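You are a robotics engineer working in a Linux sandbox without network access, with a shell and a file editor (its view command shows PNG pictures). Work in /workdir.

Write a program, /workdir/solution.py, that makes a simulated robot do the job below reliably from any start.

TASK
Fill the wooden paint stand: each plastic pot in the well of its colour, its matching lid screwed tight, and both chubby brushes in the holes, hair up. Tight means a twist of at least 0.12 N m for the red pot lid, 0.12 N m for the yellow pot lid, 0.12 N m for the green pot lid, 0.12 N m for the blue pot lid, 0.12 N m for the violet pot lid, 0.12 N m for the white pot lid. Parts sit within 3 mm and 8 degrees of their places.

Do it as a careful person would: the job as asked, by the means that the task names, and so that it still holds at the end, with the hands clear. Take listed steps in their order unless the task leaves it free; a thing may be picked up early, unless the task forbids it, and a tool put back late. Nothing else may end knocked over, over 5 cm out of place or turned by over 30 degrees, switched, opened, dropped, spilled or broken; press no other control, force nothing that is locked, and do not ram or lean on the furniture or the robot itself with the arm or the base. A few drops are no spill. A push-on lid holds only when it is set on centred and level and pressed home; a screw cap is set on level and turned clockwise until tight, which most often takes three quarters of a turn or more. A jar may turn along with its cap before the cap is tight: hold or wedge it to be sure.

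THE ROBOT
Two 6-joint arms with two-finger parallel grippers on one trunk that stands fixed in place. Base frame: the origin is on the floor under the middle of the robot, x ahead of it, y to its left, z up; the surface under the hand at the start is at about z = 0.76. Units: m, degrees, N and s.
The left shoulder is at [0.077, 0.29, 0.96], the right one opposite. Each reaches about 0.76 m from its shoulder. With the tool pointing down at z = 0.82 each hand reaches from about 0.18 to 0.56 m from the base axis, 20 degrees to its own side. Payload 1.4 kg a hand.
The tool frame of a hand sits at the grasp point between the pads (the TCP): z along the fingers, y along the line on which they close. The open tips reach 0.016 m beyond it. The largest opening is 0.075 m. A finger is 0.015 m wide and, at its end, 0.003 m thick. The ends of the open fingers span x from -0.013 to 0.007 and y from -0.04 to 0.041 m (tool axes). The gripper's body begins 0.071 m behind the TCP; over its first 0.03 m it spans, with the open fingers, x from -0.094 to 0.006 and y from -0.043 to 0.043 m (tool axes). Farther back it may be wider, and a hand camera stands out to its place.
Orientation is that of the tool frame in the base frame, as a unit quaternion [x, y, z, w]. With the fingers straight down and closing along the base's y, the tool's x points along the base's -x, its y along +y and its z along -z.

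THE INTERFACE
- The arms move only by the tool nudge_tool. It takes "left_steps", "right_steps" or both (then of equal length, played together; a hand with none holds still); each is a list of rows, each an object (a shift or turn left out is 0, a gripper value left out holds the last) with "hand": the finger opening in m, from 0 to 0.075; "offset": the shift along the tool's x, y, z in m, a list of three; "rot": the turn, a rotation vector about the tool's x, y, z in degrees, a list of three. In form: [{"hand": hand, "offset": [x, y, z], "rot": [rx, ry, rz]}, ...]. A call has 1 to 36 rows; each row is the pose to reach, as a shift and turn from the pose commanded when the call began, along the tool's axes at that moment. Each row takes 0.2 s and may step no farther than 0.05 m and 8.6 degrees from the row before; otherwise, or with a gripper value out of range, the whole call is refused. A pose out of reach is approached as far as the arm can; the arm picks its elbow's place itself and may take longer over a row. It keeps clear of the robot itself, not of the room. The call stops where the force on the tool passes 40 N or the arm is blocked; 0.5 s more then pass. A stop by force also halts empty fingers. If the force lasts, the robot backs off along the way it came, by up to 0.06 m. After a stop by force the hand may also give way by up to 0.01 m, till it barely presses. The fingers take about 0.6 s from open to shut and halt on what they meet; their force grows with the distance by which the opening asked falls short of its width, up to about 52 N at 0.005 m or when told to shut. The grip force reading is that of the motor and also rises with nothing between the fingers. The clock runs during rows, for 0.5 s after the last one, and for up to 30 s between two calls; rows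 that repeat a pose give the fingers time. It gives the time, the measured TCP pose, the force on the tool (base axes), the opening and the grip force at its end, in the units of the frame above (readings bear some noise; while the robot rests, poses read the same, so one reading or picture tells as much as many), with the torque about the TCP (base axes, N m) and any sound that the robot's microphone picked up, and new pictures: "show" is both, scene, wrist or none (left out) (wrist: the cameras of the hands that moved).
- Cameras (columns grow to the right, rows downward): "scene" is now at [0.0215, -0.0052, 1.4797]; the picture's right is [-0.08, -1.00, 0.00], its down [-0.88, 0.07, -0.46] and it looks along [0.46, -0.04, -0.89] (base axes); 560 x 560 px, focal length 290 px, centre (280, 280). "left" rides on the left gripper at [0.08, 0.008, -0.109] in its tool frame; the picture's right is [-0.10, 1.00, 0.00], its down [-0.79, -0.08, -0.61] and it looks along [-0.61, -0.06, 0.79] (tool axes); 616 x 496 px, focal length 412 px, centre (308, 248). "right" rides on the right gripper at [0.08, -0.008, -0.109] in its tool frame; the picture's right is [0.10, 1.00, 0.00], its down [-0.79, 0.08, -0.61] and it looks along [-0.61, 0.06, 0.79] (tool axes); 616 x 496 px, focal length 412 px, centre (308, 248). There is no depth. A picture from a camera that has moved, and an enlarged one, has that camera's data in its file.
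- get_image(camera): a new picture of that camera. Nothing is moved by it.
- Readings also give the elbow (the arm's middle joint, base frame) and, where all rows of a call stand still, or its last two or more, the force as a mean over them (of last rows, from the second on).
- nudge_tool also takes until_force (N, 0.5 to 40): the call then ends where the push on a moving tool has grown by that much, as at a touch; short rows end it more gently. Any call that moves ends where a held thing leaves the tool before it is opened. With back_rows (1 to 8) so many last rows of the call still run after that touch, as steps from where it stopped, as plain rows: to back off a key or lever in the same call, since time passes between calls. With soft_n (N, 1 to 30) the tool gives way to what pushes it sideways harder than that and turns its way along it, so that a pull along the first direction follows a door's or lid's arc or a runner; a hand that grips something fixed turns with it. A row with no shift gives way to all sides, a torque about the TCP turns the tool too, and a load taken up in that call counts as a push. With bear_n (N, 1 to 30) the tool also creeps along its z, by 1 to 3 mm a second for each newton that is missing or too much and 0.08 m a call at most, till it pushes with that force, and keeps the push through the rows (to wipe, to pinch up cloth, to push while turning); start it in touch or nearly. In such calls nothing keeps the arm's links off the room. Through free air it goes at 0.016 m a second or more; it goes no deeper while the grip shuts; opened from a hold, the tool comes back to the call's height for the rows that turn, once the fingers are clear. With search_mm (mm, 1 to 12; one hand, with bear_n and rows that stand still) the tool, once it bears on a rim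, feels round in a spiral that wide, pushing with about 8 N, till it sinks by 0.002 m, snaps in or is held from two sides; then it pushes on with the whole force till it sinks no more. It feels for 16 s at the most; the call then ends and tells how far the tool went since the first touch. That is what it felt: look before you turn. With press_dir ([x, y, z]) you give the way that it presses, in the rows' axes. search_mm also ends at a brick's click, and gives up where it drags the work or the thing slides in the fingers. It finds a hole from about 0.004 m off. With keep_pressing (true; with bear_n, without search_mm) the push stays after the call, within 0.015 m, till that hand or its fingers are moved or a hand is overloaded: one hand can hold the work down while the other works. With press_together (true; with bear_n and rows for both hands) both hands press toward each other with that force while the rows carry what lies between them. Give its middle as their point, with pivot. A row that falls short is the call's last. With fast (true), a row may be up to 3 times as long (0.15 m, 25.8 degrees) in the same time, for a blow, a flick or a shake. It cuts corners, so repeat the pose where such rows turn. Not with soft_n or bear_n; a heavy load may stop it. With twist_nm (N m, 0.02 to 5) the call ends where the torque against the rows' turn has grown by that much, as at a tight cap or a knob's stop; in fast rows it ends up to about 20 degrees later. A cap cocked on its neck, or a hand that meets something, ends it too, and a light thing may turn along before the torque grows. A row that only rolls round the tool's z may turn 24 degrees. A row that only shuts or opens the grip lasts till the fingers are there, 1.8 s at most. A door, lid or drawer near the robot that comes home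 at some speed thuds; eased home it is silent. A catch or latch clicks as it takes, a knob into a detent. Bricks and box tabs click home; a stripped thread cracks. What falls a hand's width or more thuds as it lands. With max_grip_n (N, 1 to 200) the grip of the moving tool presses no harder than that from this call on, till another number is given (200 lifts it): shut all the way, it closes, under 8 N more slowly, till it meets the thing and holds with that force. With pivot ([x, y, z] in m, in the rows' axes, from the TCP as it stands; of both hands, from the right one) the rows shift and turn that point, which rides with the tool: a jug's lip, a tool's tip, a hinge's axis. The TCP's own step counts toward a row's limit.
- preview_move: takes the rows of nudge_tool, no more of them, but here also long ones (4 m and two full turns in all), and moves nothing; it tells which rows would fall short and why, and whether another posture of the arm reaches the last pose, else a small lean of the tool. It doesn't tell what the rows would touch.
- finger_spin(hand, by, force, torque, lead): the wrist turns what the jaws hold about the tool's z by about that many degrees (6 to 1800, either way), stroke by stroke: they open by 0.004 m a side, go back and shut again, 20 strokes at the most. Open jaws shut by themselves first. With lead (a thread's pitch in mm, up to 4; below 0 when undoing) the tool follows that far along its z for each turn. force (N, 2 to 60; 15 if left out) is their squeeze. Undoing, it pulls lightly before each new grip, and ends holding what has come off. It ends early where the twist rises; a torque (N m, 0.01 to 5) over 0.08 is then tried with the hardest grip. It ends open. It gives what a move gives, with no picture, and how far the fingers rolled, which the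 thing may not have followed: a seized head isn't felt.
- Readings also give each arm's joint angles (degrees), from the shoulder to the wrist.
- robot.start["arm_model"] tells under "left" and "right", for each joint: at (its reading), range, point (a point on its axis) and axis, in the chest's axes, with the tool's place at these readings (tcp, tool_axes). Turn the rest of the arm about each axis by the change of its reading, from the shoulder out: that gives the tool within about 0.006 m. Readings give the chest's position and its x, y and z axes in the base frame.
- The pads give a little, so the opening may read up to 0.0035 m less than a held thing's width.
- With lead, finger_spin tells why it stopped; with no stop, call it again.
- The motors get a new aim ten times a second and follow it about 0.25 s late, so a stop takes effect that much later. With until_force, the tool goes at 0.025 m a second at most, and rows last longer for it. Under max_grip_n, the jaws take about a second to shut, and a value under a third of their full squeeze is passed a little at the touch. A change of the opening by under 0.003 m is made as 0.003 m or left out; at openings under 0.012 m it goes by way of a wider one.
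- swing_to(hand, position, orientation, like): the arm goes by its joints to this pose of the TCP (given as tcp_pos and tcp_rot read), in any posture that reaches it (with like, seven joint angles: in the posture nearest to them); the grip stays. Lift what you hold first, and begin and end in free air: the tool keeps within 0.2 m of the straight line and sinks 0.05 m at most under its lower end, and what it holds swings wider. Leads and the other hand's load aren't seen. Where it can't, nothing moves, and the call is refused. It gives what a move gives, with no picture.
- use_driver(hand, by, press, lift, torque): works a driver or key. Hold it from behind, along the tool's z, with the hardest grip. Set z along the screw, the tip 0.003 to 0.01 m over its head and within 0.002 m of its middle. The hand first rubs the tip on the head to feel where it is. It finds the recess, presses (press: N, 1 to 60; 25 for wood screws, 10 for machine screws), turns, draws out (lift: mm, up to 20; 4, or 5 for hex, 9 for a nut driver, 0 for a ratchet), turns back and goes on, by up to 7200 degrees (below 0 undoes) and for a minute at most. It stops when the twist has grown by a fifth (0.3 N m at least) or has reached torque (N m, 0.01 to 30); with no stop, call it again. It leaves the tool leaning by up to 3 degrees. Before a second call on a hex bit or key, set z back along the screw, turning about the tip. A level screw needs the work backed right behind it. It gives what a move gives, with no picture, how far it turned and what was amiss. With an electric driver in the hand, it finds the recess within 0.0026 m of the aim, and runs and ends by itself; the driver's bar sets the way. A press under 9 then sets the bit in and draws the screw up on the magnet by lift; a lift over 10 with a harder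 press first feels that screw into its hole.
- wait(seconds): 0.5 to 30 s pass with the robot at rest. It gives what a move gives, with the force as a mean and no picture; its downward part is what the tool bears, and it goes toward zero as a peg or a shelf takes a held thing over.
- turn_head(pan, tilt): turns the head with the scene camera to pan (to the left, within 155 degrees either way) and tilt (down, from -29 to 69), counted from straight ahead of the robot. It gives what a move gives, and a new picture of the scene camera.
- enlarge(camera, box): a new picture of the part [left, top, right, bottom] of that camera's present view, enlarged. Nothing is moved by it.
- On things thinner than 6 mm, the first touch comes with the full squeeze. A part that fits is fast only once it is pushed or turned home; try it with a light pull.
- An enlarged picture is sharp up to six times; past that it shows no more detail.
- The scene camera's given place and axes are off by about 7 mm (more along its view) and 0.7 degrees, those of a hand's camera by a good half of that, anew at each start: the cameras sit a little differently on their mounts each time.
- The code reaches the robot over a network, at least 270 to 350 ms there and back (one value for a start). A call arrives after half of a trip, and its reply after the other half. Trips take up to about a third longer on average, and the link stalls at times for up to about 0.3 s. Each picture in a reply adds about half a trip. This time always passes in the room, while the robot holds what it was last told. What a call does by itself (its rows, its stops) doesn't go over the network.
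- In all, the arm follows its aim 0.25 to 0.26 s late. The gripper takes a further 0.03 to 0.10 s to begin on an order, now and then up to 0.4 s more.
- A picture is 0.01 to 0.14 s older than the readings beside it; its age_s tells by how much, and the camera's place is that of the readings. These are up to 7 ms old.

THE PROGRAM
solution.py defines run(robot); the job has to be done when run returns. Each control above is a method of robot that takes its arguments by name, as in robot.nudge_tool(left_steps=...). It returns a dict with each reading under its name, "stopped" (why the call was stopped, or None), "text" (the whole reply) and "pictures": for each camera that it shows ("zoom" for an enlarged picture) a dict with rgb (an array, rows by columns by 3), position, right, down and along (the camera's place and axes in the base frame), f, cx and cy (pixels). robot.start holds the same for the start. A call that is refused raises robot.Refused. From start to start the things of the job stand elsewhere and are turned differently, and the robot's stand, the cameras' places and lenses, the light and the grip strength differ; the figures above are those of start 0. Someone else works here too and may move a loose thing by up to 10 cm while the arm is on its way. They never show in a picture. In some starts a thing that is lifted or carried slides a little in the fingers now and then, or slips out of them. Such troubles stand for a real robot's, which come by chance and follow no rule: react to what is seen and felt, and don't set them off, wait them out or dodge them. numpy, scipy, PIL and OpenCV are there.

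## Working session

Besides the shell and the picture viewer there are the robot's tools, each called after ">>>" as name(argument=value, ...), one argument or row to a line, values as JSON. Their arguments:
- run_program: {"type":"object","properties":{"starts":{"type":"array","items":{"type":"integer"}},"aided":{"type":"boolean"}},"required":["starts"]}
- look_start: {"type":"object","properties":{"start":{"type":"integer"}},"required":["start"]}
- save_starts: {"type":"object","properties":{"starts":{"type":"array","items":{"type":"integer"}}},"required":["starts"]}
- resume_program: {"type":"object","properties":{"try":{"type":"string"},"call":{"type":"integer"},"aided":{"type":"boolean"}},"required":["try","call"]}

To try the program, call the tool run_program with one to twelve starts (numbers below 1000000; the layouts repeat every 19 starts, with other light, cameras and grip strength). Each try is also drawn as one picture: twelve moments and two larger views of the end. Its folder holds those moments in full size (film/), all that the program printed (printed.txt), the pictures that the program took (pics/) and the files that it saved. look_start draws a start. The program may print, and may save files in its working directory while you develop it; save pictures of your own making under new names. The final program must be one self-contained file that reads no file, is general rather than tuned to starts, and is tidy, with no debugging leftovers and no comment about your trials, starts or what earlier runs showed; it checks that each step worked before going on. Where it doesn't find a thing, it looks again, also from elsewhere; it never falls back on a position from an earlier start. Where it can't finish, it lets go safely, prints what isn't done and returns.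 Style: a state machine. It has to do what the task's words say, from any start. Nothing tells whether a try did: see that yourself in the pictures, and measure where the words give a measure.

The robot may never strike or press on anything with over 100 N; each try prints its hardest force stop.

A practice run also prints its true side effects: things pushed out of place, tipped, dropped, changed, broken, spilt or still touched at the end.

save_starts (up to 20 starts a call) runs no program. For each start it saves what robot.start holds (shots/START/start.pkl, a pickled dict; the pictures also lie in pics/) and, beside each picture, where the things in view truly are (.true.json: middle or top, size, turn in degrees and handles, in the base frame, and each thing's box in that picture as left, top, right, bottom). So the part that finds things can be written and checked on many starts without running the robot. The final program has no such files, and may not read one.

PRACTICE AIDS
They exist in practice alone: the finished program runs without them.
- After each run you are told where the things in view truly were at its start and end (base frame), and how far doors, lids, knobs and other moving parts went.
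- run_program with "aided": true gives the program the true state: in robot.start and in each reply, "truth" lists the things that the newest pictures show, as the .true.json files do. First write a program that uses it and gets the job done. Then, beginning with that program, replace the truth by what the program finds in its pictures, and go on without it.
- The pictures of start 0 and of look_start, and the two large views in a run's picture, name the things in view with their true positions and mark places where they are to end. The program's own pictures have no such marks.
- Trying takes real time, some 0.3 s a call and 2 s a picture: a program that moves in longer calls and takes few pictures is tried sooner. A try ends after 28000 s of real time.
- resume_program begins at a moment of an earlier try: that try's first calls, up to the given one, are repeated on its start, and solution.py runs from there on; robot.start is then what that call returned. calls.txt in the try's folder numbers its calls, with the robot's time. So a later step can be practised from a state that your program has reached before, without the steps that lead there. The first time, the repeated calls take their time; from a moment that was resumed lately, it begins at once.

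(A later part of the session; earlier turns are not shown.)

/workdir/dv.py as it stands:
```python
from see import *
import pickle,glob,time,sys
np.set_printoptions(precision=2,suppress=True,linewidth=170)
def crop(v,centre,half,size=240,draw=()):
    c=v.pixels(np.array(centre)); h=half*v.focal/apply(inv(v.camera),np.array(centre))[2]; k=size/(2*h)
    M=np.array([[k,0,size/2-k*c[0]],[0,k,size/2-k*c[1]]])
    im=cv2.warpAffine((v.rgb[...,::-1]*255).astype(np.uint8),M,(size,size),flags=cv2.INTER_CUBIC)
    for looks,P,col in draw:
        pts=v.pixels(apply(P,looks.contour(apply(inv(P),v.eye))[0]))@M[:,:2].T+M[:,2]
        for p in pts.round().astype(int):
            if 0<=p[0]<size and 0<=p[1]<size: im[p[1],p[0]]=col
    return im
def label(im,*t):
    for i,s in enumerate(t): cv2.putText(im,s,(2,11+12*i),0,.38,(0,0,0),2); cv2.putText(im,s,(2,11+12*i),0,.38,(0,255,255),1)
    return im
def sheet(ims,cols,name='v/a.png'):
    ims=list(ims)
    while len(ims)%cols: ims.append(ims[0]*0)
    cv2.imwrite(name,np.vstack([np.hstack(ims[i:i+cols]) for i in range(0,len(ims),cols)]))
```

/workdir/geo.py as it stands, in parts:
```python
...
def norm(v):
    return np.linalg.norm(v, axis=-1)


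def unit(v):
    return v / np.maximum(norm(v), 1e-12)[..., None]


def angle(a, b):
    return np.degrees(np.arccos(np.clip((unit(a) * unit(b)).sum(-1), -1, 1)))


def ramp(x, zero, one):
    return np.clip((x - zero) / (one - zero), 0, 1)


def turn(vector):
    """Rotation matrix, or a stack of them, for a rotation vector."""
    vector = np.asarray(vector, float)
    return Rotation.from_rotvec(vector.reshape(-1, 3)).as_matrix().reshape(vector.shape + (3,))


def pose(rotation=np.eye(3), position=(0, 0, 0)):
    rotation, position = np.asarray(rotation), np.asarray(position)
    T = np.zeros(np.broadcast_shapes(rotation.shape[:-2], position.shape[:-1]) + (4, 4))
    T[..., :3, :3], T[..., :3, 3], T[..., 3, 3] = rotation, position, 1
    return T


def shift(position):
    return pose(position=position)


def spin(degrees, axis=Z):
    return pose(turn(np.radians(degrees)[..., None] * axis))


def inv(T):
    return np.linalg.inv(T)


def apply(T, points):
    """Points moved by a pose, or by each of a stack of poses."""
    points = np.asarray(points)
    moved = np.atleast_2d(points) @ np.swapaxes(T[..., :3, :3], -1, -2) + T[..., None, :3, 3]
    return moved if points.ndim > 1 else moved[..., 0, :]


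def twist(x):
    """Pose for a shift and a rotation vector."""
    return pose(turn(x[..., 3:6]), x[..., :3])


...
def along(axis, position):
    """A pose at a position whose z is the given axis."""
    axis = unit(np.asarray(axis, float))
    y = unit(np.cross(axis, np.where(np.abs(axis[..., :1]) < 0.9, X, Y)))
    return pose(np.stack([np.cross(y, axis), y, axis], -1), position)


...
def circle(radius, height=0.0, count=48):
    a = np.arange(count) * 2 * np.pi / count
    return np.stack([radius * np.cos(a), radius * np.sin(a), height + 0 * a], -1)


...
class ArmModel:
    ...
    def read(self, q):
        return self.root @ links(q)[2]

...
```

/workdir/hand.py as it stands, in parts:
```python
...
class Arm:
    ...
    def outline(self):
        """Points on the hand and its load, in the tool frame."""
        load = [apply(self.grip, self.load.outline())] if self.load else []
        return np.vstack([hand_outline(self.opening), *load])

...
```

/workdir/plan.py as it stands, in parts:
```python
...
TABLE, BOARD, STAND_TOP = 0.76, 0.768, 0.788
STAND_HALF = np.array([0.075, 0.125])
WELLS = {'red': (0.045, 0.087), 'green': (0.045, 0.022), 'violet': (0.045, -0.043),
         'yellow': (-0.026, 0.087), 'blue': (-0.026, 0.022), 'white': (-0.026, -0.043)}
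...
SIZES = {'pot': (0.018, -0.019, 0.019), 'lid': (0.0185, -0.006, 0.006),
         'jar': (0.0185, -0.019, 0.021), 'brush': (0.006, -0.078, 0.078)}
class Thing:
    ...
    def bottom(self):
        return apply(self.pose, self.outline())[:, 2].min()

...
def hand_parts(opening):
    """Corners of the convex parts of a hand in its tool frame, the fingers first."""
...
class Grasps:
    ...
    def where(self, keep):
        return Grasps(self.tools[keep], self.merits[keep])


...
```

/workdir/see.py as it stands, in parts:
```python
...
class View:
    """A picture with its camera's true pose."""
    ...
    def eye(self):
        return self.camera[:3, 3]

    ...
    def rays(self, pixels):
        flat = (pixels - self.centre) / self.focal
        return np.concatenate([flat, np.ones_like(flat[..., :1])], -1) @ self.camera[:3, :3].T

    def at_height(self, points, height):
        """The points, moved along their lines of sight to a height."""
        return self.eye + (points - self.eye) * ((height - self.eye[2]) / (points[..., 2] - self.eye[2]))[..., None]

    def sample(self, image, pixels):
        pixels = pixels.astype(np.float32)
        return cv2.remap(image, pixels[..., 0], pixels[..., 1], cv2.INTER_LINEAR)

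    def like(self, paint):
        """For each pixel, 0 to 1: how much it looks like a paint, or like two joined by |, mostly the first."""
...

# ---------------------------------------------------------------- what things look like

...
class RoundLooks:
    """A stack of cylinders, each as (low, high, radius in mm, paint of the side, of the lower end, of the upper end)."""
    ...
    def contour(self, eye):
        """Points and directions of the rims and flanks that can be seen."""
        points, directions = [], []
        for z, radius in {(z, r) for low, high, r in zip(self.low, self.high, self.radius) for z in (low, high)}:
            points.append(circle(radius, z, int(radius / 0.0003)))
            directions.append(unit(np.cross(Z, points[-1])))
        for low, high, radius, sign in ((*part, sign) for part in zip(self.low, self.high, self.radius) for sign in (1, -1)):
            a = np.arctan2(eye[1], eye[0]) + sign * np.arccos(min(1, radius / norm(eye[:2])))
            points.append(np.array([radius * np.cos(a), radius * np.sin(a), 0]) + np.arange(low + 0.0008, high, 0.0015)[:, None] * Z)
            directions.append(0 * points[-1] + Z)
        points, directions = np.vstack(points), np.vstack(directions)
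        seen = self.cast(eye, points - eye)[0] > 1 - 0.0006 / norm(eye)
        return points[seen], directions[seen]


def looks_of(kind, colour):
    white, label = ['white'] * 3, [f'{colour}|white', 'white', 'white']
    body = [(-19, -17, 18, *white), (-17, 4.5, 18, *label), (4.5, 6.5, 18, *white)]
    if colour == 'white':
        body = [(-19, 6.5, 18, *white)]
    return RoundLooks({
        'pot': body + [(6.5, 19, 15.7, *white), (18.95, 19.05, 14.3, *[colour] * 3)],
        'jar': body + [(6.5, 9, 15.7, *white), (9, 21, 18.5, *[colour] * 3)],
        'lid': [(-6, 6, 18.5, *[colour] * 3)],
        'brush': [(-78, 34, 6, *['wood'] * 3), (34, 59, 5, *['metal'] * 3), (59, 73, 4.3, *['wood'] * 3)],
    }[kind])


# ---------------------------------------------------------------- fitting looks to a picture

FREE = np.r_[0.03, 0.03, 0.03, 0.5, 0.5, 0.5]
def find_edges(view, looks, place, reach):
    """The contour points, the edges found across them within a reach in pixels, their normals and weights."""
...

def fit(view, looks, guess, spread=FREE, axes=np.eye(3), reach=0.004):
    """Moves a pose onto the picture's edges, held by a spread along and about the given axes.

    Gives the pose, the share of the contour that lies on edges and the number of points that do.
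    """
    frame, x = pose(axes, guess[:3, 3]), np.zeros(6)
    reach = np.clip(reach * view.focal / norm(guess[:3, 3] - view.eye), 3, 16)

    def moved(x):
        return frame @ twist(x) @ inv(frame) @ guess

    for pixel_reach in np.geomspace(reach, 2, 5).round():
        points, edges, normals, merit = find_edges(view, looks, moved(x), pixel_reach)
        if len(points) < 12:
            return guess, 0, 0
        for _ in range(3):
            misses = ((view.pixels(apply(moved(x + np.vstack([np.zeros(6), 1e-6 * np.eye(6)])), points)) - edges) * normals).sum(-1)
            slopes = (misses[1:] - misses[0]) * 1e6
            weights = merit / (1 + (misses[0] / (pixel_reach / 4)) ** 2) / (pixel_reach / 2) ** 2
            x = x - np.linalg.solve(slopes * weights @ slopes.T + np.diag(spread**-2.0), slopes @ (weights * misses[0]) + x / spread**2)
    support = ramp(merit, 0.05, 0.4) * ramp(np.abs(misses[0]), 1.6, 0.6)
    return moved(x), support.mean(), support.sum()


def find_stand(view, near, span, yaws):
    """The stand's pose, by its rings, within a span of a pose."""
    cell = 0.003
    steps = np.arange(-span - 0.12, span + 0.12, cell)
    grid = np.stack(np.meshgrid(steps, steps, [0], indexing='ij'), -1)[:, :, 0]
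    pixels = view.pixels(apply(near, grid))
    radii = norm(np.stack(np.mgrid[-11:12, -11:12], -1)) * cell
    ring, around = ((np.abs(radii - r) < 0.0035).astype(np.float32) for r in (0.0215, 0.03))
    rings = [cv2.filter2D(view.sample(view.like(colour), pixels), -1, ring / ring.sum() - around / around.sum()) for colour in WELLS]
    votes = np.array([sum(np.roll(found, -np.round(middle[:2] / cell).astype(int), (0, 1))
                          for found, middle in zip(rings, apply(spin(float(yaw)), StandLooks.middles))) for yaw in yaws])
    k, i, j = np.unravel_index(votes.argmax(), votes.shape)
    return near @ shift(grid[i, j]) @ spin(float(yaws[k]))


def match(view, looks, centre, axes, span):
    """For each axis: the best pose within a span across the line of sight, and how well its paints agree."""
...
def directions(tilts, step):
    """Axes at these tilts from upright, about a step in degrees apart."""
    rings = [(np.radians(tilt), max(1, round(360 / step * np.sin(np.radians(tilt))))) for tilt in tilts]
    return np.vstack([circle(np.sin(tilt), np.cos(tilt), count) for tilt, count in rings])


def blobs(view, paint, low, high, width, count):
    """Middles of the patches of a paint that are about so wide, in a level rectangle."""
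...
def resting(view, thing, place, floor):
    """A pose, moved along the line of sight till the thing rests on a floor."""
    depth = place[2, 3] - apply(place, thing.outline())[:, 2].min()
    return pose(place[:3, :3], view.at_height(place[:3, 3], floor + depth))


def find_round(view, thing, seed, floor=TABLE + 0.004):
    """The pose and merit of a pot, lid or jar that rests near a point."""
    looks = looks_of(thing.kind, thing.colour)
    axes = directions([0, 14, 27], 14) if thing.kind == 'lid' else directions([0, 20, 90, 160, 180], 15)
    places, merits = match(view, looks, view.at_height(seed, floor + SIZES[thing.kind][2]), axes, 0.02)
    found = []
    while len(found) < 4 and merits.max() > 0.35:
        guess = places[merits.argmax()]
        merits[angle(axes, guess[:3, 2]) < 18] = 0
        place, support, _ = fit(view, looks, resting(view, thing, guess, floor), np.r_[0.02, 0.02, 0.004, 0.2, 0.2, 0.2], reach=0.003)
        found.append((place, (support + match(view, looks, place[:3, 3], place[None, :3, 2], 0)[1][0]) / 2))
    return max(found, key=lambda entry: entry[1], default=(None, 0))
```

```bash
cd /workdir && python - <<'E'
s=open('see.py').read()
a=s.index("def looks_of"); b=s.index("# ---------------------------------------------------------------- fitting")
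s=s[:a]+'''def looks_of(kind, colour):
    white, own, wood = ['white'] * 3, [colour] * 3, ['wood'] * 3
    label = [] if colour == 'white' else [(-13.9, 4.6, 18.01, *[f'{colour}|white'] * 3)]
    body = [(-19, -17.3, 16.5, *white), (-17.3, 6.5, 18, *white), *label]
    return RoundLooks({
        'pot': body + [(6.5, 17.8, 15.9, *white), (17.79, 17.81, 14.35, *own)],
        'jar': body + [(6.5, 9, 15.9, *white), (9, 21, 18.5, *own)],
        'lid': [(-6, 6, 18.5, *own)],
        'brush': [(-78, 34, 6, *wood), (34, 59, 5, *['metal'] * 3), (59, 73, 4.3, *wood)],
    }[kind])


'''+s[b:]
s=s.replace("""        for z, radius in {(z, r) for low, high, r in zip(self.low, self.high, self.radius) for z in (low, high)}:
""","""        for z, radius in {(round(z, 4), r) for low, high, r in zip(self.low, self.high, self.radius) for z in (low, high)}:
""")
a=s.index("def fit(view"); b=s.index("def find_stand")
s=s[:a]+'''def fit(views, looks, guess, spread=FREE, axes=np.eye(3), reach=0.003):
    """Moves a pose onto the edges in some views, held by a spread along and about the given axes.

    Each further view may show the thing slightly shifted. Gives the pose and, for each view, the share of
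    the contour that lies on edges and the number of points that do.
    """
    frame = pose(axes, guess[:3, 3])
    spread = np.r_[spread, [0.0015] * 3 * (len(views) - 1)]
    x, nudges = np.zeros(len(spread)), 1e-6 * np.eye(len(spread) + 1, len(spread), -1)
    reach = np.clip(reach * views[0].focal / norm(guess[:3, 3] - views[0].eye), 3, 16)

    def placed(x, i):
        return shift(x[..., 3 + 3 * i:6 + 3 * i] * (i > 0)) @ frame @ twist(x) @ inv(frame) @ guess

    for pixels in np.geomspace(reach, 2, 5).round():
        found = [find_edges(view, looks, placed(x, i), pixels) for i, view in enumerate(views)]
        merits = np.concatenate([merit for *_, merit in found])
        for _ in range(3):
            misses = np.hstack([((view.pixels(apply(placed(x + nudges, i), points)) - edges) * normals).sum(-1)
                                for i, (view, (points, edges, normals, _)) in enumerate(zip(views, found))])
            slopes = (misses[1:] - misses[0]) * 1e6
            weights = merits / (1 + (misses[0] / (pixels / 4)) ** 2) / (pixels / 2) ** 2
            x = x - np.linalg.solve(slopes * weights @ slopes.T + np.diag(spread**-2.0), slopes @ (weights * misses[0]) + x / spread**2)
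    support = np.split(ramp(merits, 0.05, 0.4) * ramp(np.abs(misses[0]), 1.8, 0.4), np.cumsum([len(f[0]) for f in found])[:-1])
    return placed(x, 0), np.mean([s.sum() / max(len(s), 30) for s in support]), support[0].sum()


'''+s[b:]
a=s.index("def find_round")
s=s[:a]+'''def find_round(views, thing, seed, floor=TABLE + 0.004):
    """The pose and merit of a pot, lid or jar that rests near a point of the first view."""
    looks = looks_of(thing.kind, thing.colour)
    axes = directions([0, 14, 27], 14) if thing.kind == 'lid' else directions([0, 20, 90, 160, 180], 15)
    places, merits = match(views[0], looks, views[0].at_height(seed, floor + SIZES[thing.kind][2]), axes, 0.02)
    found = []
    while len(found) < 4 and merits.max() > 0.35:
        guess = resting(views[0], thing, places[merits.argmax()], floor)
        merits[angle(axes, guess[:3, 2]) < 18] = 0
        place, support, _ = fit(views, looks, guess, np.r_[0.02, 0.02, 0.003, 0.15, 0.15, 0.15])
        paints = np.mean([match(view, looks, place[:3, 3], place[None, :3, 2], 0.002)[1][0] for view in views])
        found.append((place, (support + paints) / 2))
    return max(found, key=lambda entry: entry[1], default=(None, 0))
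'''
open('see.py','w').write(s)
E
cat > t7.py <<'E'
from dv import *
ims=[]; E={'pot':[],'lid':[]}
for f in sys.argv[1:]:
  D=pickle.load(open(f'{f}/data.pkl','rb')); R=[]
  for pair in zip(D['hand'],D['side']):
    n=pair[0][0]
    if 'chubby' in n: continue
    t=D['truth'][n]; c=np.array(t['centre']); th=Thing('lid' if 'lid' in n else 'pot',n.split()[0],None)
    vs=[View(p,cam,[apply(tool,q) for q in hand_parts(op)[:5]]) for n,side,tool,cam,op,p in pair]
    seeds=blobs(vs[0],th.colour,c-.05,c+.05,.03,3)
    P,m=max([find_round(vs,th,s) for s in seeds],key=lambda e:e[1],default=(None,0))
    if P is None: print(n,'none'); continue
    R.append((th,vs,P,m,c,t))
  for kind in E:
    med=np.median([P[:3,3]-c for th,vs,P,m,c,t in R if th.kind==kind],0); print(f[-7:],kind,med*1e3,end=' ')
    for th,vs,P,m,c,t in R:
      if th.kind!=kind: continue
      e=np.r_[(P[:3,3]-c-med)*1e3,angle(P[:3,2],Z)-t['tilt'],m]; E[kind].append(e)
      if norm(e[:3])>2.5 or abs(e[3])>4 or m<.65:
        L=looks_of(th.kind,th.colour)
        for v in vs: ims.append(label(crop(v,c,.03,240,[(L,P,(0,0,0) if th.colour!='green' else (255,0,255))]),f[-2:]+' %.2f t%d'%(m,t['tilt']),str(e[:4].round(1))))
  print()
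for k in E: print(k,np.sqrt(np.mean(np.square(E[k]),0)),np.min(E[k],0)[-1])
if ims: sheet(ims[:24],8)
E
time python t7.py runs/017*
```

```text
start10 pot [0.68 1.84 1.3 ] start10 lid [-0.71 -1.03 -1.82] 
start15 pot [0.98 2.42 0.37] start15 lid [ 0.83 -0.78 -1.62] 
start16 pot [-0.4   3.07  2.15] start16 lid [-1.52 -1.34 -0.27] 
_start4 pot [0.02 2.81 2.17] _start4 lid [ 1.78 -3.92 -1.57] 
_start5 pot [0.26 1.64 0.73] _start5 lid [ 1.54 -1.41 -1.39] 
pot [1.07 0.92 2.19 1.98 0.79] 0.6347202338435168
lid [6.08 1.62 2.35 6.93 0.91] 0.351327390155133
real	0m16.061s
user	0m20.623s
sys	0m0.580s
```

View /workdir/v/a.png

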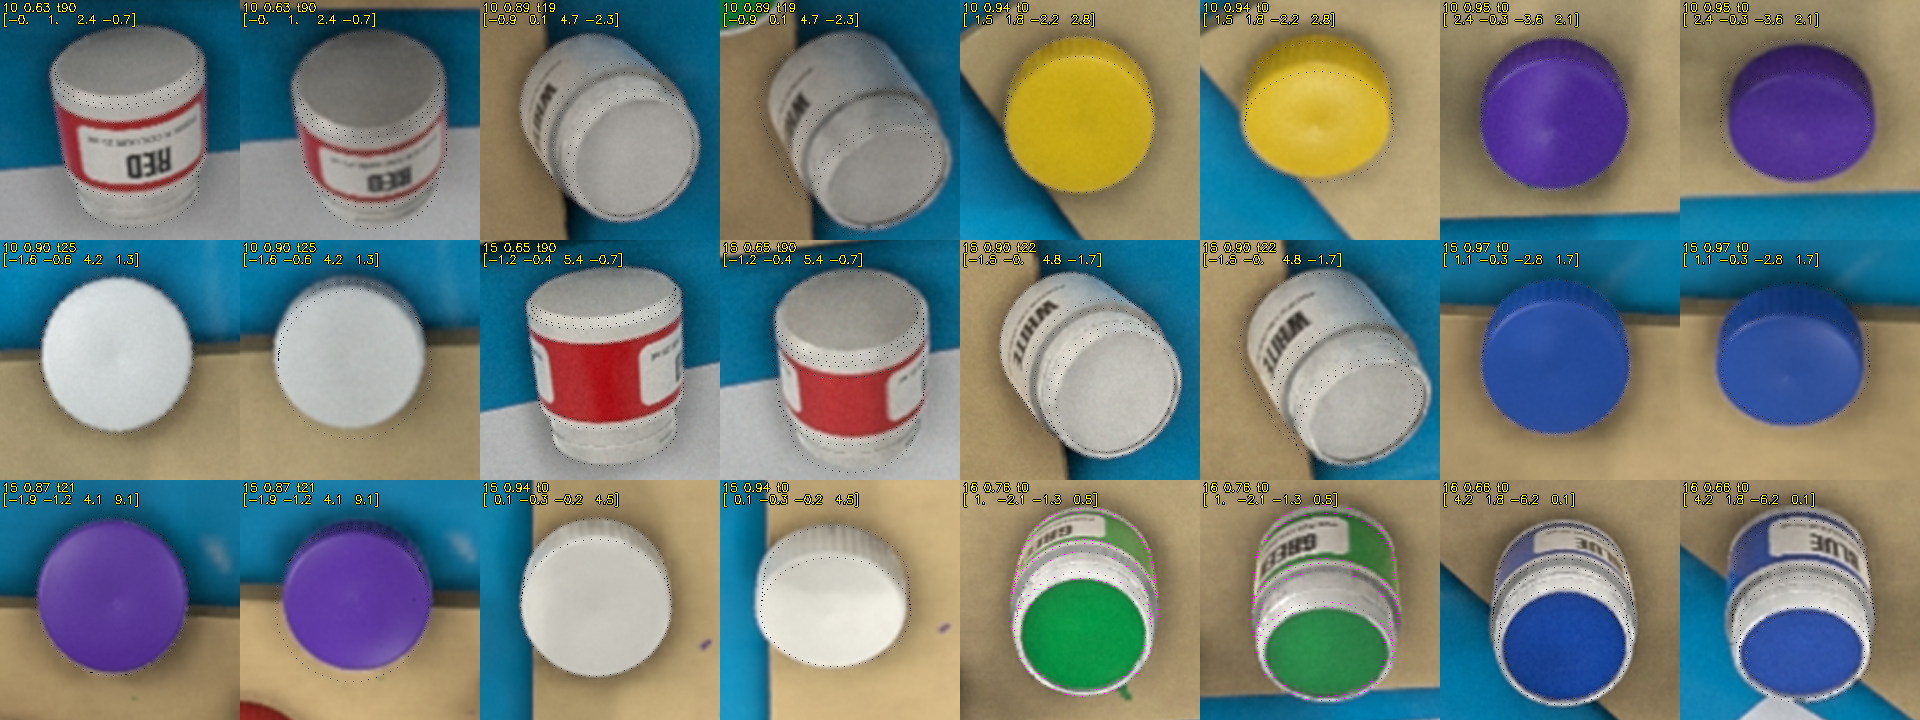

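```bash
cd /workdir && cat > t11.py <<'E'
from dv import *
D=pickle.load(open('runs/017_start10/data.pkl','rb'))
for pair in zip(D['hand'],D['side']):
    n=pair[0][0]
    if n not in ('white pot lid','violet pot lid','yellow pot lid','white paint pot','blue paint pot'): continue
    t=D['truth'][n]; c=np.array(t['centre']); th=Thing('lid' if 'lid' in n else 'pot',n.split()[0],None)
    vs=[View(p,cam,[apply(tool,q) for q in hand_parts(op)[:5]]) for n,side,tool,cam,op,p in pair]
    P,m=find_round(vs,th,c); L=looks_of(th.kind,th.colour); print(n,(P[:3,3]-c)*1e3,'dist',[norm(v.eye-c).round(3) for v in vs],vs[0].focal)
    for v in ([vs[0]],[vs[1]],vs):
        print('   ',*[(fit(v,L,pose(P[:3,:3],v[0].at_height(P[:3,3],c[2]+dz)))[0][:3,3]-c)*1e3 for dz in (-.006,0,.006)])
E
python t11.py
```

```text
blue paint pot [0.95 0.94 0.79] dist [np.float64(0.189), np.float64(0.227)] 411.9
    [ 2.49  0.62 -2.4 ] [ 2.48  0.6  -2.43] [ 2.48  0.65 -2.51]
    [0.96 1.55 1.2 ] [0.77 1.56 1.44] [0.78 1.55 1.42]
    [0.92 0.97 0.8 ] [1.07 0.91 0.56] [1.   0.93 0.67]
white paint pot [-0.21  1.92  6.02] dist [np.float64(0.191), np.float64(0.23)] 411.9
    [-0.24  1.91  6.09] [-0.28  1.92  6.19] [-1.    1.88  7.66]
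    [-2.54  4.29  7.51] [-2.57  4.28  7.54] [-2.79  4.27  7.8 ]
    [0.19 1.94 5.22] [0.13 1.94 5.33] [0.11 1.94 5.39]
yellow pot lid [ 0.76  0.81 -4.04] dist [np.float64(0.198), np.float64(0.237)] 411.9
    [  1.97   3.69 -11.01] [ 0.91  1.17 -4.83] [ 0.93  1.38 -6.2 ]
    [ 1.57  0.29 -6.15] [ 1.56  0.29 -6.14] [ 1.55  0.27 -6.12]
    [ 0.97  1.26 -5.19] [ 1.36  2.14 -7.38] [ 0.92  1.17 -4.95]
violet pot lid [ 2.   -1.26 -6.07] dist [np.float64(0.202), np.float64(0.246)] 411.9
    [ 2.3  -1.21 -6.73] [ 2.16 -1.24 -6.46] [ 2.18 -1.24 -6.51]
    [ 3.86  0.85 -6.69] [ 3.84  0.84 -6.67] [ 3.82  0.84 -6.65]
    [ 1.62 -1.34 -5.33] [ 1.86 -1.3  -5.77] [ 1.71 -1.33 -5.48]
white pot lid [-1.02 -0.9   0.51] dist [np.float64(0.2), np.float64(0.242)] 411.9
    [ 1.08 -0.78 -3.63] [ 1.07 -0.86 -3.58] [ 1.11 -0.76 -3.76]
    [ 0.04 -2.65 -2.25] [-0.34 -2.58 -1.91] [-0.98 -2.63 -1.12]
    [ 2.28 -0.69 -6.22] [ 2.39 -0.66 -6.45] [ 1.84 -0.68 -5.32]
```

```bash
cd /workdir && python - <<'E'
s=open('see.py').read()
head=s[:s.index("# ---------------------------------------------------------------- what things look like")]
head=head.replace("""    def at_height(self""","""    def scale(self, point):
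        \"\"\"Pixels to a metre at a point.\"\"\"
        return self.focal / max(apply(inv(self.camera), point)[2], 0.02)

    def at_height(self""")
s=head+'''def contrast(a, b):
    """0 to 1: how clearly two colours differ."""
    step = norm(a - b) / (norm(a + b) / 2 + 0.2)
    return step**2 / (step**2 + 0.06**2)


# ---------------------------------------------------------------- what things look like


class StandLooks:
    """The top of the stand: coloured rings on wood. Face 0 is the background."""

    RING, SPAN = 0.025, 0.3
    MIDDLES = np.array([(*place, 0) for place in WELLS.values()])
    paints = [None, 'wood', *WELLS]

    def faces_met(self, eye, rays):
        gaps = norm((eye - rays * eye[2] / rays[..., 2:])[..., None, :] - self.MIDDLES)
        return np.where(gaps.min(-1) < self.RING, 2 + gaps.argmin(-1), 1)

    def contour(self, eye):
        ring = circle(self.RING)
        return np.vstack([ring + middle for middle in self.MIDDLES]), np.tile(np.cross(Z, unit(ring)), (len(WELLS), 1))


class RoundLooks:
    """Stacked cylinders as (low, high, radius in mm, paint), each with a side and an end face. Face 0 is the background."""

    SPAN = 0.018

    def __init__(self, parts):
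        self.low, self.high, self.radius = np.array([part[:3] for part in parts]).T / 1000
        self.paints = [None, *(part[3] for part in parts for _ in range(2))]

    def cast(self, eye, rays):
        """How far along each ray the thing is met, and the face there."""
        o, d = eye[..., None, :], rays[..., None, :]
        a, b = (d[..., :2] ** 2).sum(-1) + 1e-15, (o[..., :2] * d[..., :2]).sum(-1)
        square = b * b - a * ((o[..., :2] ** 2).sum(-1) - self.radius**2)
        root = np.sqrt(np.maximum(square, 0))
        to_low, to_high = ((z - o[..., 2]) / (d[..., 2] + 1e-15) for z in (self.low, self.high))
        side, end = (-b - root) / a, np.minimum(to_low, to_high)
        met = np.maximum(side, end)
        met = np.where((square > 0) & (met < np.minimum((root - b) / a, np.maximum(to_low, to_high))), met, np.inf)
        part, met = met.argmin(-1), met.min(-1)
        at_end = np.take_along_axis(end > side, part[..., None], -1)[..., 0]
        return met, np.where(np.isfinite(met), 1 + 2 * part + at_end, 0)

    def faces_met(self, eye, rays):
        return self.cast(eye, rays)[1]

    def contour(self, eye):
        """Points and directions of the rims and flanks that can be seen."""
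        points, directions = [], []
        for low, high, radius in zip(self.low, self.high, self.radius):
            for z in sorted({round(low, 4), round(high, 4)}):
                points.append(circle(radius, z, int(radius / 0.0003)))
                directions.append(unit(np.cross(Z, points[-1])))
            for sign in (1, -1):
                a = np.arctan2(eye[1], eye[0]) + sign * np.arccos(radius / max(radius, norm(eye[:2])))
                points.append(radius * np.array([np.cos(a), np.sin(a), 0]) + np.arange(low + 0.0008, high, 0.0015)[:, None] * Z)
                directions.append(0 * points[-1] + Z)
        points, directions = np.vstack(points), np.vstack(directions)
        seen = self.cast(eye, points - eye)[0] > 1 - 0.0006 / norm(eye)
        return points[seen], directions[seen]


def looks_of(thing):
    colour = thing.colour
    label = [] if colour == 'white' else [(-13.9, 4.6, 18.01, f'{colour}|white')]
    body = [(-19, -17.3, 16.5, 'white'), (-17.3, 6.5, 18, 'white'), *label]
    return RoundLooks({
        'pot': body + [(6.5, 17.8, 15.9, 'white'), (17.79, 17.81, 14.35, colour)],
        'jar': body + [(6.5, 9, 15.9, 'white'), (9, 21, 18.4, colour)],
        'lid': [(-6, 5.7, 18.4, colour)],
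        'brush': [(-78, 34, 6, 'wood'), (34, 59, 5, 'metal'), (59, 71, 4.3, 'wood')],
    }[thing.kind])


# ---------------------------------------------------------------- fitting looks to pictures


def spread(shifts, degrees):
    return np.r_[np.broadcast_to(shifts, 3), np.radians(np.broadcast_to(degrees, 3))]


def find_edges(view, looks, place, reach, grain):
    """Contour points, the edges found across them, their normals and merits; the reach counts in grains of pixels."""
    eye = apply(inv(place), view.eye)
    points, directions = looks.contour(eye)
    pixels = view.pixels(apply(place, points))
    normals = unit(view.pixels(apply(place, points + 1e-4 * directions)) - pixels)[:, ::-1] * [1, -1]

    def across(image, offsets):
        return view.sample(image, pixels[:, None] + grain * normals[:, None] * offsets[..., None])

    before, after = (looks.faces_met(eye, view.rays(pixels + k * grain * normals) @ place[:3, :3]) for k in (-1.5, 1.5))
    keep = (before != after) & (across(view.open, np.array([-4, 0, 4])).min(1) > 0.9)
    points, pixels, normals, before, after = (a[keep] for a in (points, pixels, normals, before, after))
    if not keep.any():
        return points, pixels, normals, np.zeros(0)
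    steps, each = np.arange(-reach - 2, reach + 2.5), np.arange(len(points))
    likes = np.array([across(view.like(paint or looks.paints[1]), steps) for paint in looks.paints])
    first, second = likes[before, each], likes[after, each]
    first, second = (np.where(face[:, None] > 0, 0.1 + 0.9 * own, 1 - 0.6 * other)
                     for face, own, other in ((before, first, second), (after, second, first)))
    colours = across(view.rgb, steps)
    merit = first[:, :-4] * second[:, 4:] * contrast(colours[:, 3:-1], colours[:, 1:-3])
    merit[(before > 0) & (after > 0) & [looks.paints[a] == looks.paints[b] for a, b in zip(before, after)]] *= 0.5
    best = (merit * (1 - 0.4 * (steps[2:-2] / (reach + 1)) ** 2)).argmax(1)
    offset, fine = steps[2:-2][best], np.arange(-2, 2.1, 0.5)
    for _ in range(2):
        slope = (np.diff(across(view.rgb, offset[:, None] + fine), axis=1) ** 2).sum(2) + 1e-9
        offset = offset + slope @ (fine[1:] - 0.25) / slope.sum(1)
    return points, pixels + grain * normals * offset[:, None], normals, merit[each, best]


def fit(views, looks, guess, leeway, axes=np.eye(3), reach=0.003):
    """Moves a pose onto the edges in some views, with a leeway along and about the given axes.

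    Each view may show the thing a little larger or smaller, and those after the first also a little shifted.
    Gives the pose, the share of the contour that lies on edges and the number of points that do in the first view.
    """
    centre, frame = guess[:3, 3], pose(axes, guess[:3, 3])
    scales = [view.scale(centre) for view in views]
    grains = [max(1, 0.00022 * scale) for scale in scales]
    sights = [along(centre - view.eye, centre)[:3, :3] for view in views]
    for i, view in enumerate(views):
        leeway = np.r_[leeway, [0.0007 if i else 1e-6] * 2, norm(centre - view.eye) * (0.6 / scales[i] + 0.00005) / looks.SPAN]
    x, nudges = np.zeros(len(leeway)), 1e-6 * np.eye(len(leeway) + 1, len(leeway), -1)

    def placed(x):
        return frame @ twist(x) @ inv(frame) @ guess

    def shown(x, i):
        return shift(x[..., 6 + 3 * i:9 + 3 * i] @ sights[i].T) @ placed(x)

    for steps in np.geomspace(np.clip(reach * scales[0] / grains[0], 3, 18), 2, 5).round():
        found = [find_edges(view, looks, shown(x, i), steps, grains[i]) for i, view in enumerate(views)]
        merits = np.concatenate([merit for *_, merit in found])
        for _ in range(3):
            misses = np.hstack([((views[i].pixels(apply(shown(x + nudges, i), points)) - edges) * normals).sum(-1) / grains[i]
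                                for i, (points, edges, normals, _) in enumerate(found)])
            slopes = (misses[1:] - misses[0]) * 1e6
            weights = merits / (1 + (misses[0] / (steps / 3)) ** 2) / (steps / 2) ** 2
            x = x - np.linalg.solve(slopes * weights @ slopes.T + np.diag(leeway**-2.0), slopes @ (weights * misses[0]) + x / leeway**2)
    support = np.split(ramp(merits, 0.05, 0.3) * ramp(np.abs(misses[0]), 2, 0.6), np.cumsum([len(f[0]) for f in found])[:-1])
    return placed(x), np.mean([s.sum() / max(len(s), 30) for s in support]), support[0].sum()


def match_round(view, looks, centre, axes, span):
    """For each axis: the best pose within a span across the line of sight, and how well its paints agree."""
    cell, half = 0.0016, 20
    count = int(span / cell)
    steps = np.arange(-half - count, half + count + 1) * cell
    grid = apply(along(centre - view.eye, centre), np.stack(np.meshgrid(steps, steps, [0]), -1)[:, :, 0])
    middle, inner = slice(count, len(steps) - count), slice(half, len(steps) - half)
    places = along(axes, centre)
    met = looks.faces_met(apply(inv(places), view.eye)[:, None, None], (grid[middle, middle] - view.eye) @ places[:, None, :3, :3])
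    pixels = view.pixels(grid)
    seen = view.sample(view.open, pixels)

    def total(regions, image):
        windows = sliding_window_view(image, met.shape[1:]).reshape(-1, met[0].size)
        return regions.reshape(len(axes), -1).astype(np.float32) @ windows.T

    paints = sorted(set(looks.paints[1:]))
    likes = [view.sample(view.like(paint), pixels) * seen for paint in paints]
    regions = [np.array([own == paint for own in looks.paints])[met] for paint in paints]
    areas = np.array([total(region, seen) for region in regions]) + 1e-3
    shares = np.array([total(region, like) for region, like in zip(regions, likes)]) / areas
    around = maximum_filter(met > 0, (1, 5, 5)) & (met == 0)
    spill = total(around, np.max(likes, 0)) / (total(around, seen) + 1e-3)
    shown = areas.sum(0) / (met > 0).sum((1, 2))[:, None]
    merits = ((shares * areas**0.7).sum(0) / (areas**0.7).sum(0) - 0.5 * spill) * ramp(shown, 0.2, 0.6)
    return along(axes, grid[inner, inner].reshape(-1, 3)[merits.argmax(1)]), merits.max(1)


def match_brush(view, places):
    """For each pose: how well a wooden handle with a metal ferrule stands out there."""
    spine = apply(places, np.r_[np.linspace(-0.072, 0.029, 14), np.linspace(0.038, 0.055, 4)][:, None] * Z)
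    side = unit(np.cross(places[:, None, :3, 2], spine - view.eye))

    def at(image, offset):
        return view.sample(image, view.pixels(spine + offset * side))

    stands_out = np.minimum(*(contrast(at(view.rgb, 0.003 * sign), at(view.rgb, 0.008 * sign)) for sign in (1, -1)))
    seen = at(view.open, 0)
    handle, ferrule = ((at(view.like(paint), 0) * stands_out * seen)[:, part].sum(1) / np.maximum(seen[:, part].sum(1), least)
                       for paint, part, least in (('wood', slice(14), 5), ('metal', slice(14, 18), 2)))
    return np.sqrt(handle * ferrule)


def agreement(views, thing, place):
    if thing.kind == 'brush':
        return np.mean([match_brush(view, place[None]) for view in views])
    return np.mean([match_round(view, looks_of(thing), place[:3, 3], place[None, :3, 2], 0.002)[1] for view in views])


def best_fit(views, thing, places, merits, leeway, axes=np.eye(3), count=4):
    """Fits the most promising of some poses; gives the best pose and its merit."""
    found, merits = [(None, 0)], merits.copy()
    while len(found) <= count and merits.max() > 0.3:
        guess = places[merits.argmax()]
        merits[angle(places[:, :3, 2], guess[:3, 2]) < 16] = 0
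        place, support, _ = fit(views, looks_of(thing), guess, leeway, axes)
        found.append((place, (support + agreement(views, thing, place)) / 2))
    return max(found, key=lambda entry: entry[1])


# ---------------------------------------------------------------- finding things


def find_stand(view, near, span, yaws):
    """The stand's rough pose, by its rings, within a span of a pose."""
    cell = 0.003
    steps = np.arange(-span - 0.12, span + 0.12, cell)
    grid = np.stack(np.meshgrid(steps, steps, [0], indexing='ij'), -1)[:, :, 0]
    pixels = view.pixels(apply(near, grid))
    radii = norm(np.stack(np.mgrid[-11:12, -11:12], -1)) * cell
    ring, around = ((np.abs(radii - r) < 0.0035).astype(np.float32) for r in (0.0215, 0.03))
    rings = [cv2.filter2D(view.sample(view.like(colour), pixels), -1, ring / ring.sum() - around / around.sum()) for colour in WELLS]
    votes = np.array([sum(np.roll(found, -np.round(middle[:2] / cell).astype(int), (0, 1))
                          for found, middle in zip(rings, apply(spin(float(yaw)), StandLooks.MIDDLES))) for yaw in yaws])
    k, i, j = np.unravel_index(votes.argmax(), votes.shape)
    return near @ shift(grid[i, j]) @ spin(float(yaws[k]))


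def directions(tilts, step):
    """Axes at these tilts from upright, about a step in degrees apart."""
    return np.vstack([circle(np.sin(tilt), np.cos(tilt), max(1, round(360 / step * np.sin(tilt)))) for tilt in np.radians(tilts)])


def seeds(view, thing, low, high):
    """Where the thing may be in a level rectangle: the middles of patches of its colour, or of its ferrule."""
    paint, width, count = ('metal', 0.012, 20) if thing.kind == 'brush' else (thing.colour, 0.03, 5)
    cell = 0.002
    grid = np.stack(np.meshgrid(np.arange(low[0], high[0], cell), np.arange(low[1], high[1], cell), [0.785]), -1)[:, :, 0]
    pixels = view.pixels(grid)
    found = view.sample(view.like(paint) * view.open, pixels)
    strength = np.subtract(*(cv2.GaussianBlur(found, (0, 0), k * width / cell) for k in (0.3, 0.9)))
    peaks = (strength == maximum_filter(strength, int(1.2 * width / cell))) & (strength > 0.08)
    return grid[peaks][np.argsort(-strength[peaks])[:count]]


def resting(view, thing, places, floor):
    """Poses, moved along the line of sight till the thing rests on a floor."""
    depth = places[..., 2, 3] - apply(places, thing.outline())[..., 2].min(-1)
    return pose(places[..., :3, :3], view.at_height(places[..., :3, 3], floor + depth))


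def floor_under(view, place, stand):
    """The height of what a thing rests on: the stand, a wooden board or, also if it leans, the table."""
    if (np.abs(apply(inv(stand), place[:3, 3])[:2]) < STAND_HALF).all():
        return STAND_TOP
    pixels = view.pixels(circle(0.03, BOARD) + place[:3, 3] * [1, 1, 0])
    wood, table = (view.sample(view.like(paint), pixels[None]).sum() for paint in ('wood', 'table'))
    askew = abs((angle(place[:3, 2], Z) + 45) % 90 - 45)
    return BOARD if wood > max(table, 8) and askew < 9 else TABLE


def find_at(views, thing, seed, stand):
    """The pose and merit of a thing that rests near a point of the first view."""
    view = views[0]
    if thing.kind == 'brush':
        nudges = shift(np.array([(0, y, z - 0.0465) for y in (-0.002, 0, 0.002) for z in (-0.004, 0, 0.004)]))
        lying = along(Z, view.at_height(seed, 0.778)) @ spin(np.arange(0, 360, 2.0)) @ spin(90.0, Y)
        places = (lying[:, None] @ nudges).reshape(-1, 4, 4)
        merits = match_brush(view, places)
        return best_fit(views, thing, places, merits, spread([0.02, 0.02, 0.007], [3, 3, 10]), count=2)
    floor = max(floor_under(view, shift(seed), stand), BOARD) - 0.004
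    axes = directions([0, 14, 27], 14) if thing.kind == 'lid' else directions([0, 20, 90, 160, 180], 15)
    places, merits = match_round(view, looks_of(thing), view.at_height(seed, floor + SIZES[thing.kind][2]), axes, 0.02)
    place, merit = best_fit(views, thing, resting(view, thing, places, floor), merits, spread([0.02, 0.02, 0.004], 9))
    if place is None:
        return None, 0
    floor, flat = floor_under(view, place, stand), angle(place[:3, 2], Z) < 7
    height = Thing(thing.kind, None, place).bottom() - floor
    place = resting(view, thing, along(Z, place[:3, 3]) if flat else place, floor)
    place = fit(views, looks_of(thing), place, spread([0.02, 0.02, 0.0015], 0.1 if flat else 5), reach=0.0015)[0]
    return place, merit * ramp(abs(height), 0.03, 0.01)


def find_near(views, thing, guess, leeway, axes):
    """The pose and merit of a thing that is held close to a pose; it may have turned about the second axis."""
    turns = pose(turn(np.radians(np.arange(-24, 25, 3.0))[:, None] * axes[:, 1]))
    places = shift(guess[:3, 3]) @ turns @ pose(guess[:3, :3])
    if thing.kind == 'brush':
        slides = np.array([a * axes[:, 1] + b * np.cross(axes[:, 1], guess[:3, 2]) + c * guess[:3, 2] for a, b, c in product(
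            np.linspace(-2, 2, 5) * leeway[1], (-0.005, -0.0025, 0, 0.0025, 0.005), np.arange(-0.016, 0.017, 0.004))])
        places = (shift(slides)[:, None] @ places).reshape(-1, 4, 4)
        merits = match_brush(views[0], places)
    else:
        places, merits = match_round(views[0], looks_of(thing), guess[:3, 3], places[:, :3, 2], 0.01)
    merits = merits - 0.003 * angle(places[:, :3, 2], guess[:3, 2]) - 2 * norm(places[:, :3, 3] - guess[:3, 3])
    return best_fit(views, thing, places, merits, leeway, axes, count=1)
'''
open('see.py','w').write(s)
E
cat > t7.py <<'E'
from dv import *
ims=[]; E={'pot':[],'lid':[],'brush':[]}
for f in sys.argv[1:]:
  D=pickle.load(open(f'{f}/data.pkl','rb')); R=[]
  for pair in zip(D['hand'],D['side']):
    n=pair[0][0]
    t=D['truth'][n]; c=np.array(t['centre']); th=Thing('brush' if 'chubby' in n else 'lid' if 'lid' in n else 'pot',n.split()[0],None)
    vs=[View(p,cam,[apply(tool,q) for q in hand_parts(op)[:5]]) for n,side,tool,cam,op,p in pair]
    h=.09 if th.kind=='brush' else .05
    P,m=max([find_at(vs,th,s,D['S']) for s in seeds(vs[0],th,c-h,c+h)],key=lambda e:e[1],default=(None,0))
    if P is None: print(n,'none'); continue
    R.append((th,vs,P,m,c,t))
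  for kind in E:
    med=np.median([P[:3,3]-c for th,vs,P,m,c,t in R if th.kind==kind],0)*(kind!='brush')
    for th,vs,P,m,c,t in R:
      if th.kind!=kind: continue
      e=np.r_[(P[:3,3]-c-med)*1e3,angle(P[:3,2],Z)-t['tilt'],m]; E[kind].append(e)
      if norm(e[:3])>(6 if kind=='brush' else 3) or abs(e[3])>4 or m<.6: print(f[-2:],th,e,t['tilt'])
for k in E: print(k,np.sqrt(np.mean(np.square(E[k]),0)),np.mean(E[k],0),np.min(E[k],0)[-1])
E
time python t7.py runs/017*
```

```text
10 yellow pot [ 0.97 -0.19 -4.9   0.15  0.76] 0
10 white lid [-0.07 -0.11 -0.14 -4.14  0.95] 25
10 chubby brush [-1.82  2.2  -1.89  5.34  0.79] 90
10 chubby brush [-7.53 -2.6  -0.77  0.18  0.83] 90
15 yellow pot [ 2.99  0.31 -4.31  0.15  0.76] 0
15 green pot [ 2.31 -1.1  -5.96  0.07  0.76] 0
15 violet lid [-0.56 -1.38  1.02  8.68  0.89] 21
15 chubby brush [-6.43  1.34  0.34  1.55  0.81] 90
15 chubby brush [-1.43 -2.01 -3.08  4.58  0.82] 90
16 blue pot [ 2.44  0.51 -1.97  0.04  0.63] 0
16 yellow lid [ 2.41 -1.57  2.26  3.01  0.88] 27
16 chubby brush [-3.01  1.49 -1.78  4.63  0.85] 90
t4 violet pot [-0.02  3.1   0.11  0.04  0.84] 0
t4 violet lid [ 0.66  3.16 -1.3   0.02  0.96] 0
t4 white lid [31.66 -8.85  5.41  8.11  0.51] 16
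t4 chubby brush [-7.26  4.17  1.17  0.36  0.81] 90
t5 white pot [ -0.05  -0.02  -1.74 150.45   0.73] 20
t5 chubby brush [-6.25  0.41 -0.93  0.02  0.82] 90
t5 chubby brush [-6.13 -1.79 -1.17 -0.34  0.85] 90
pot [ 0.97  1.07  1.81 27.49  0.79] [ 0.25  0.04 -0.5   5.21  0.79] 0.633127403076646
lid [5.82 1.83 1.16 2.4  0.93] [ 1.11 -0.23  0.2   0.41  0.93] 0.5053721691673978
brush [5.27 2.08 1.79 2.95 0.83] [-4.75  0.11 -1.26  2.15  0.83] 0.7887163623033177
real	0m36.493s
user	0m41.367s
sys	0m0.756s
```

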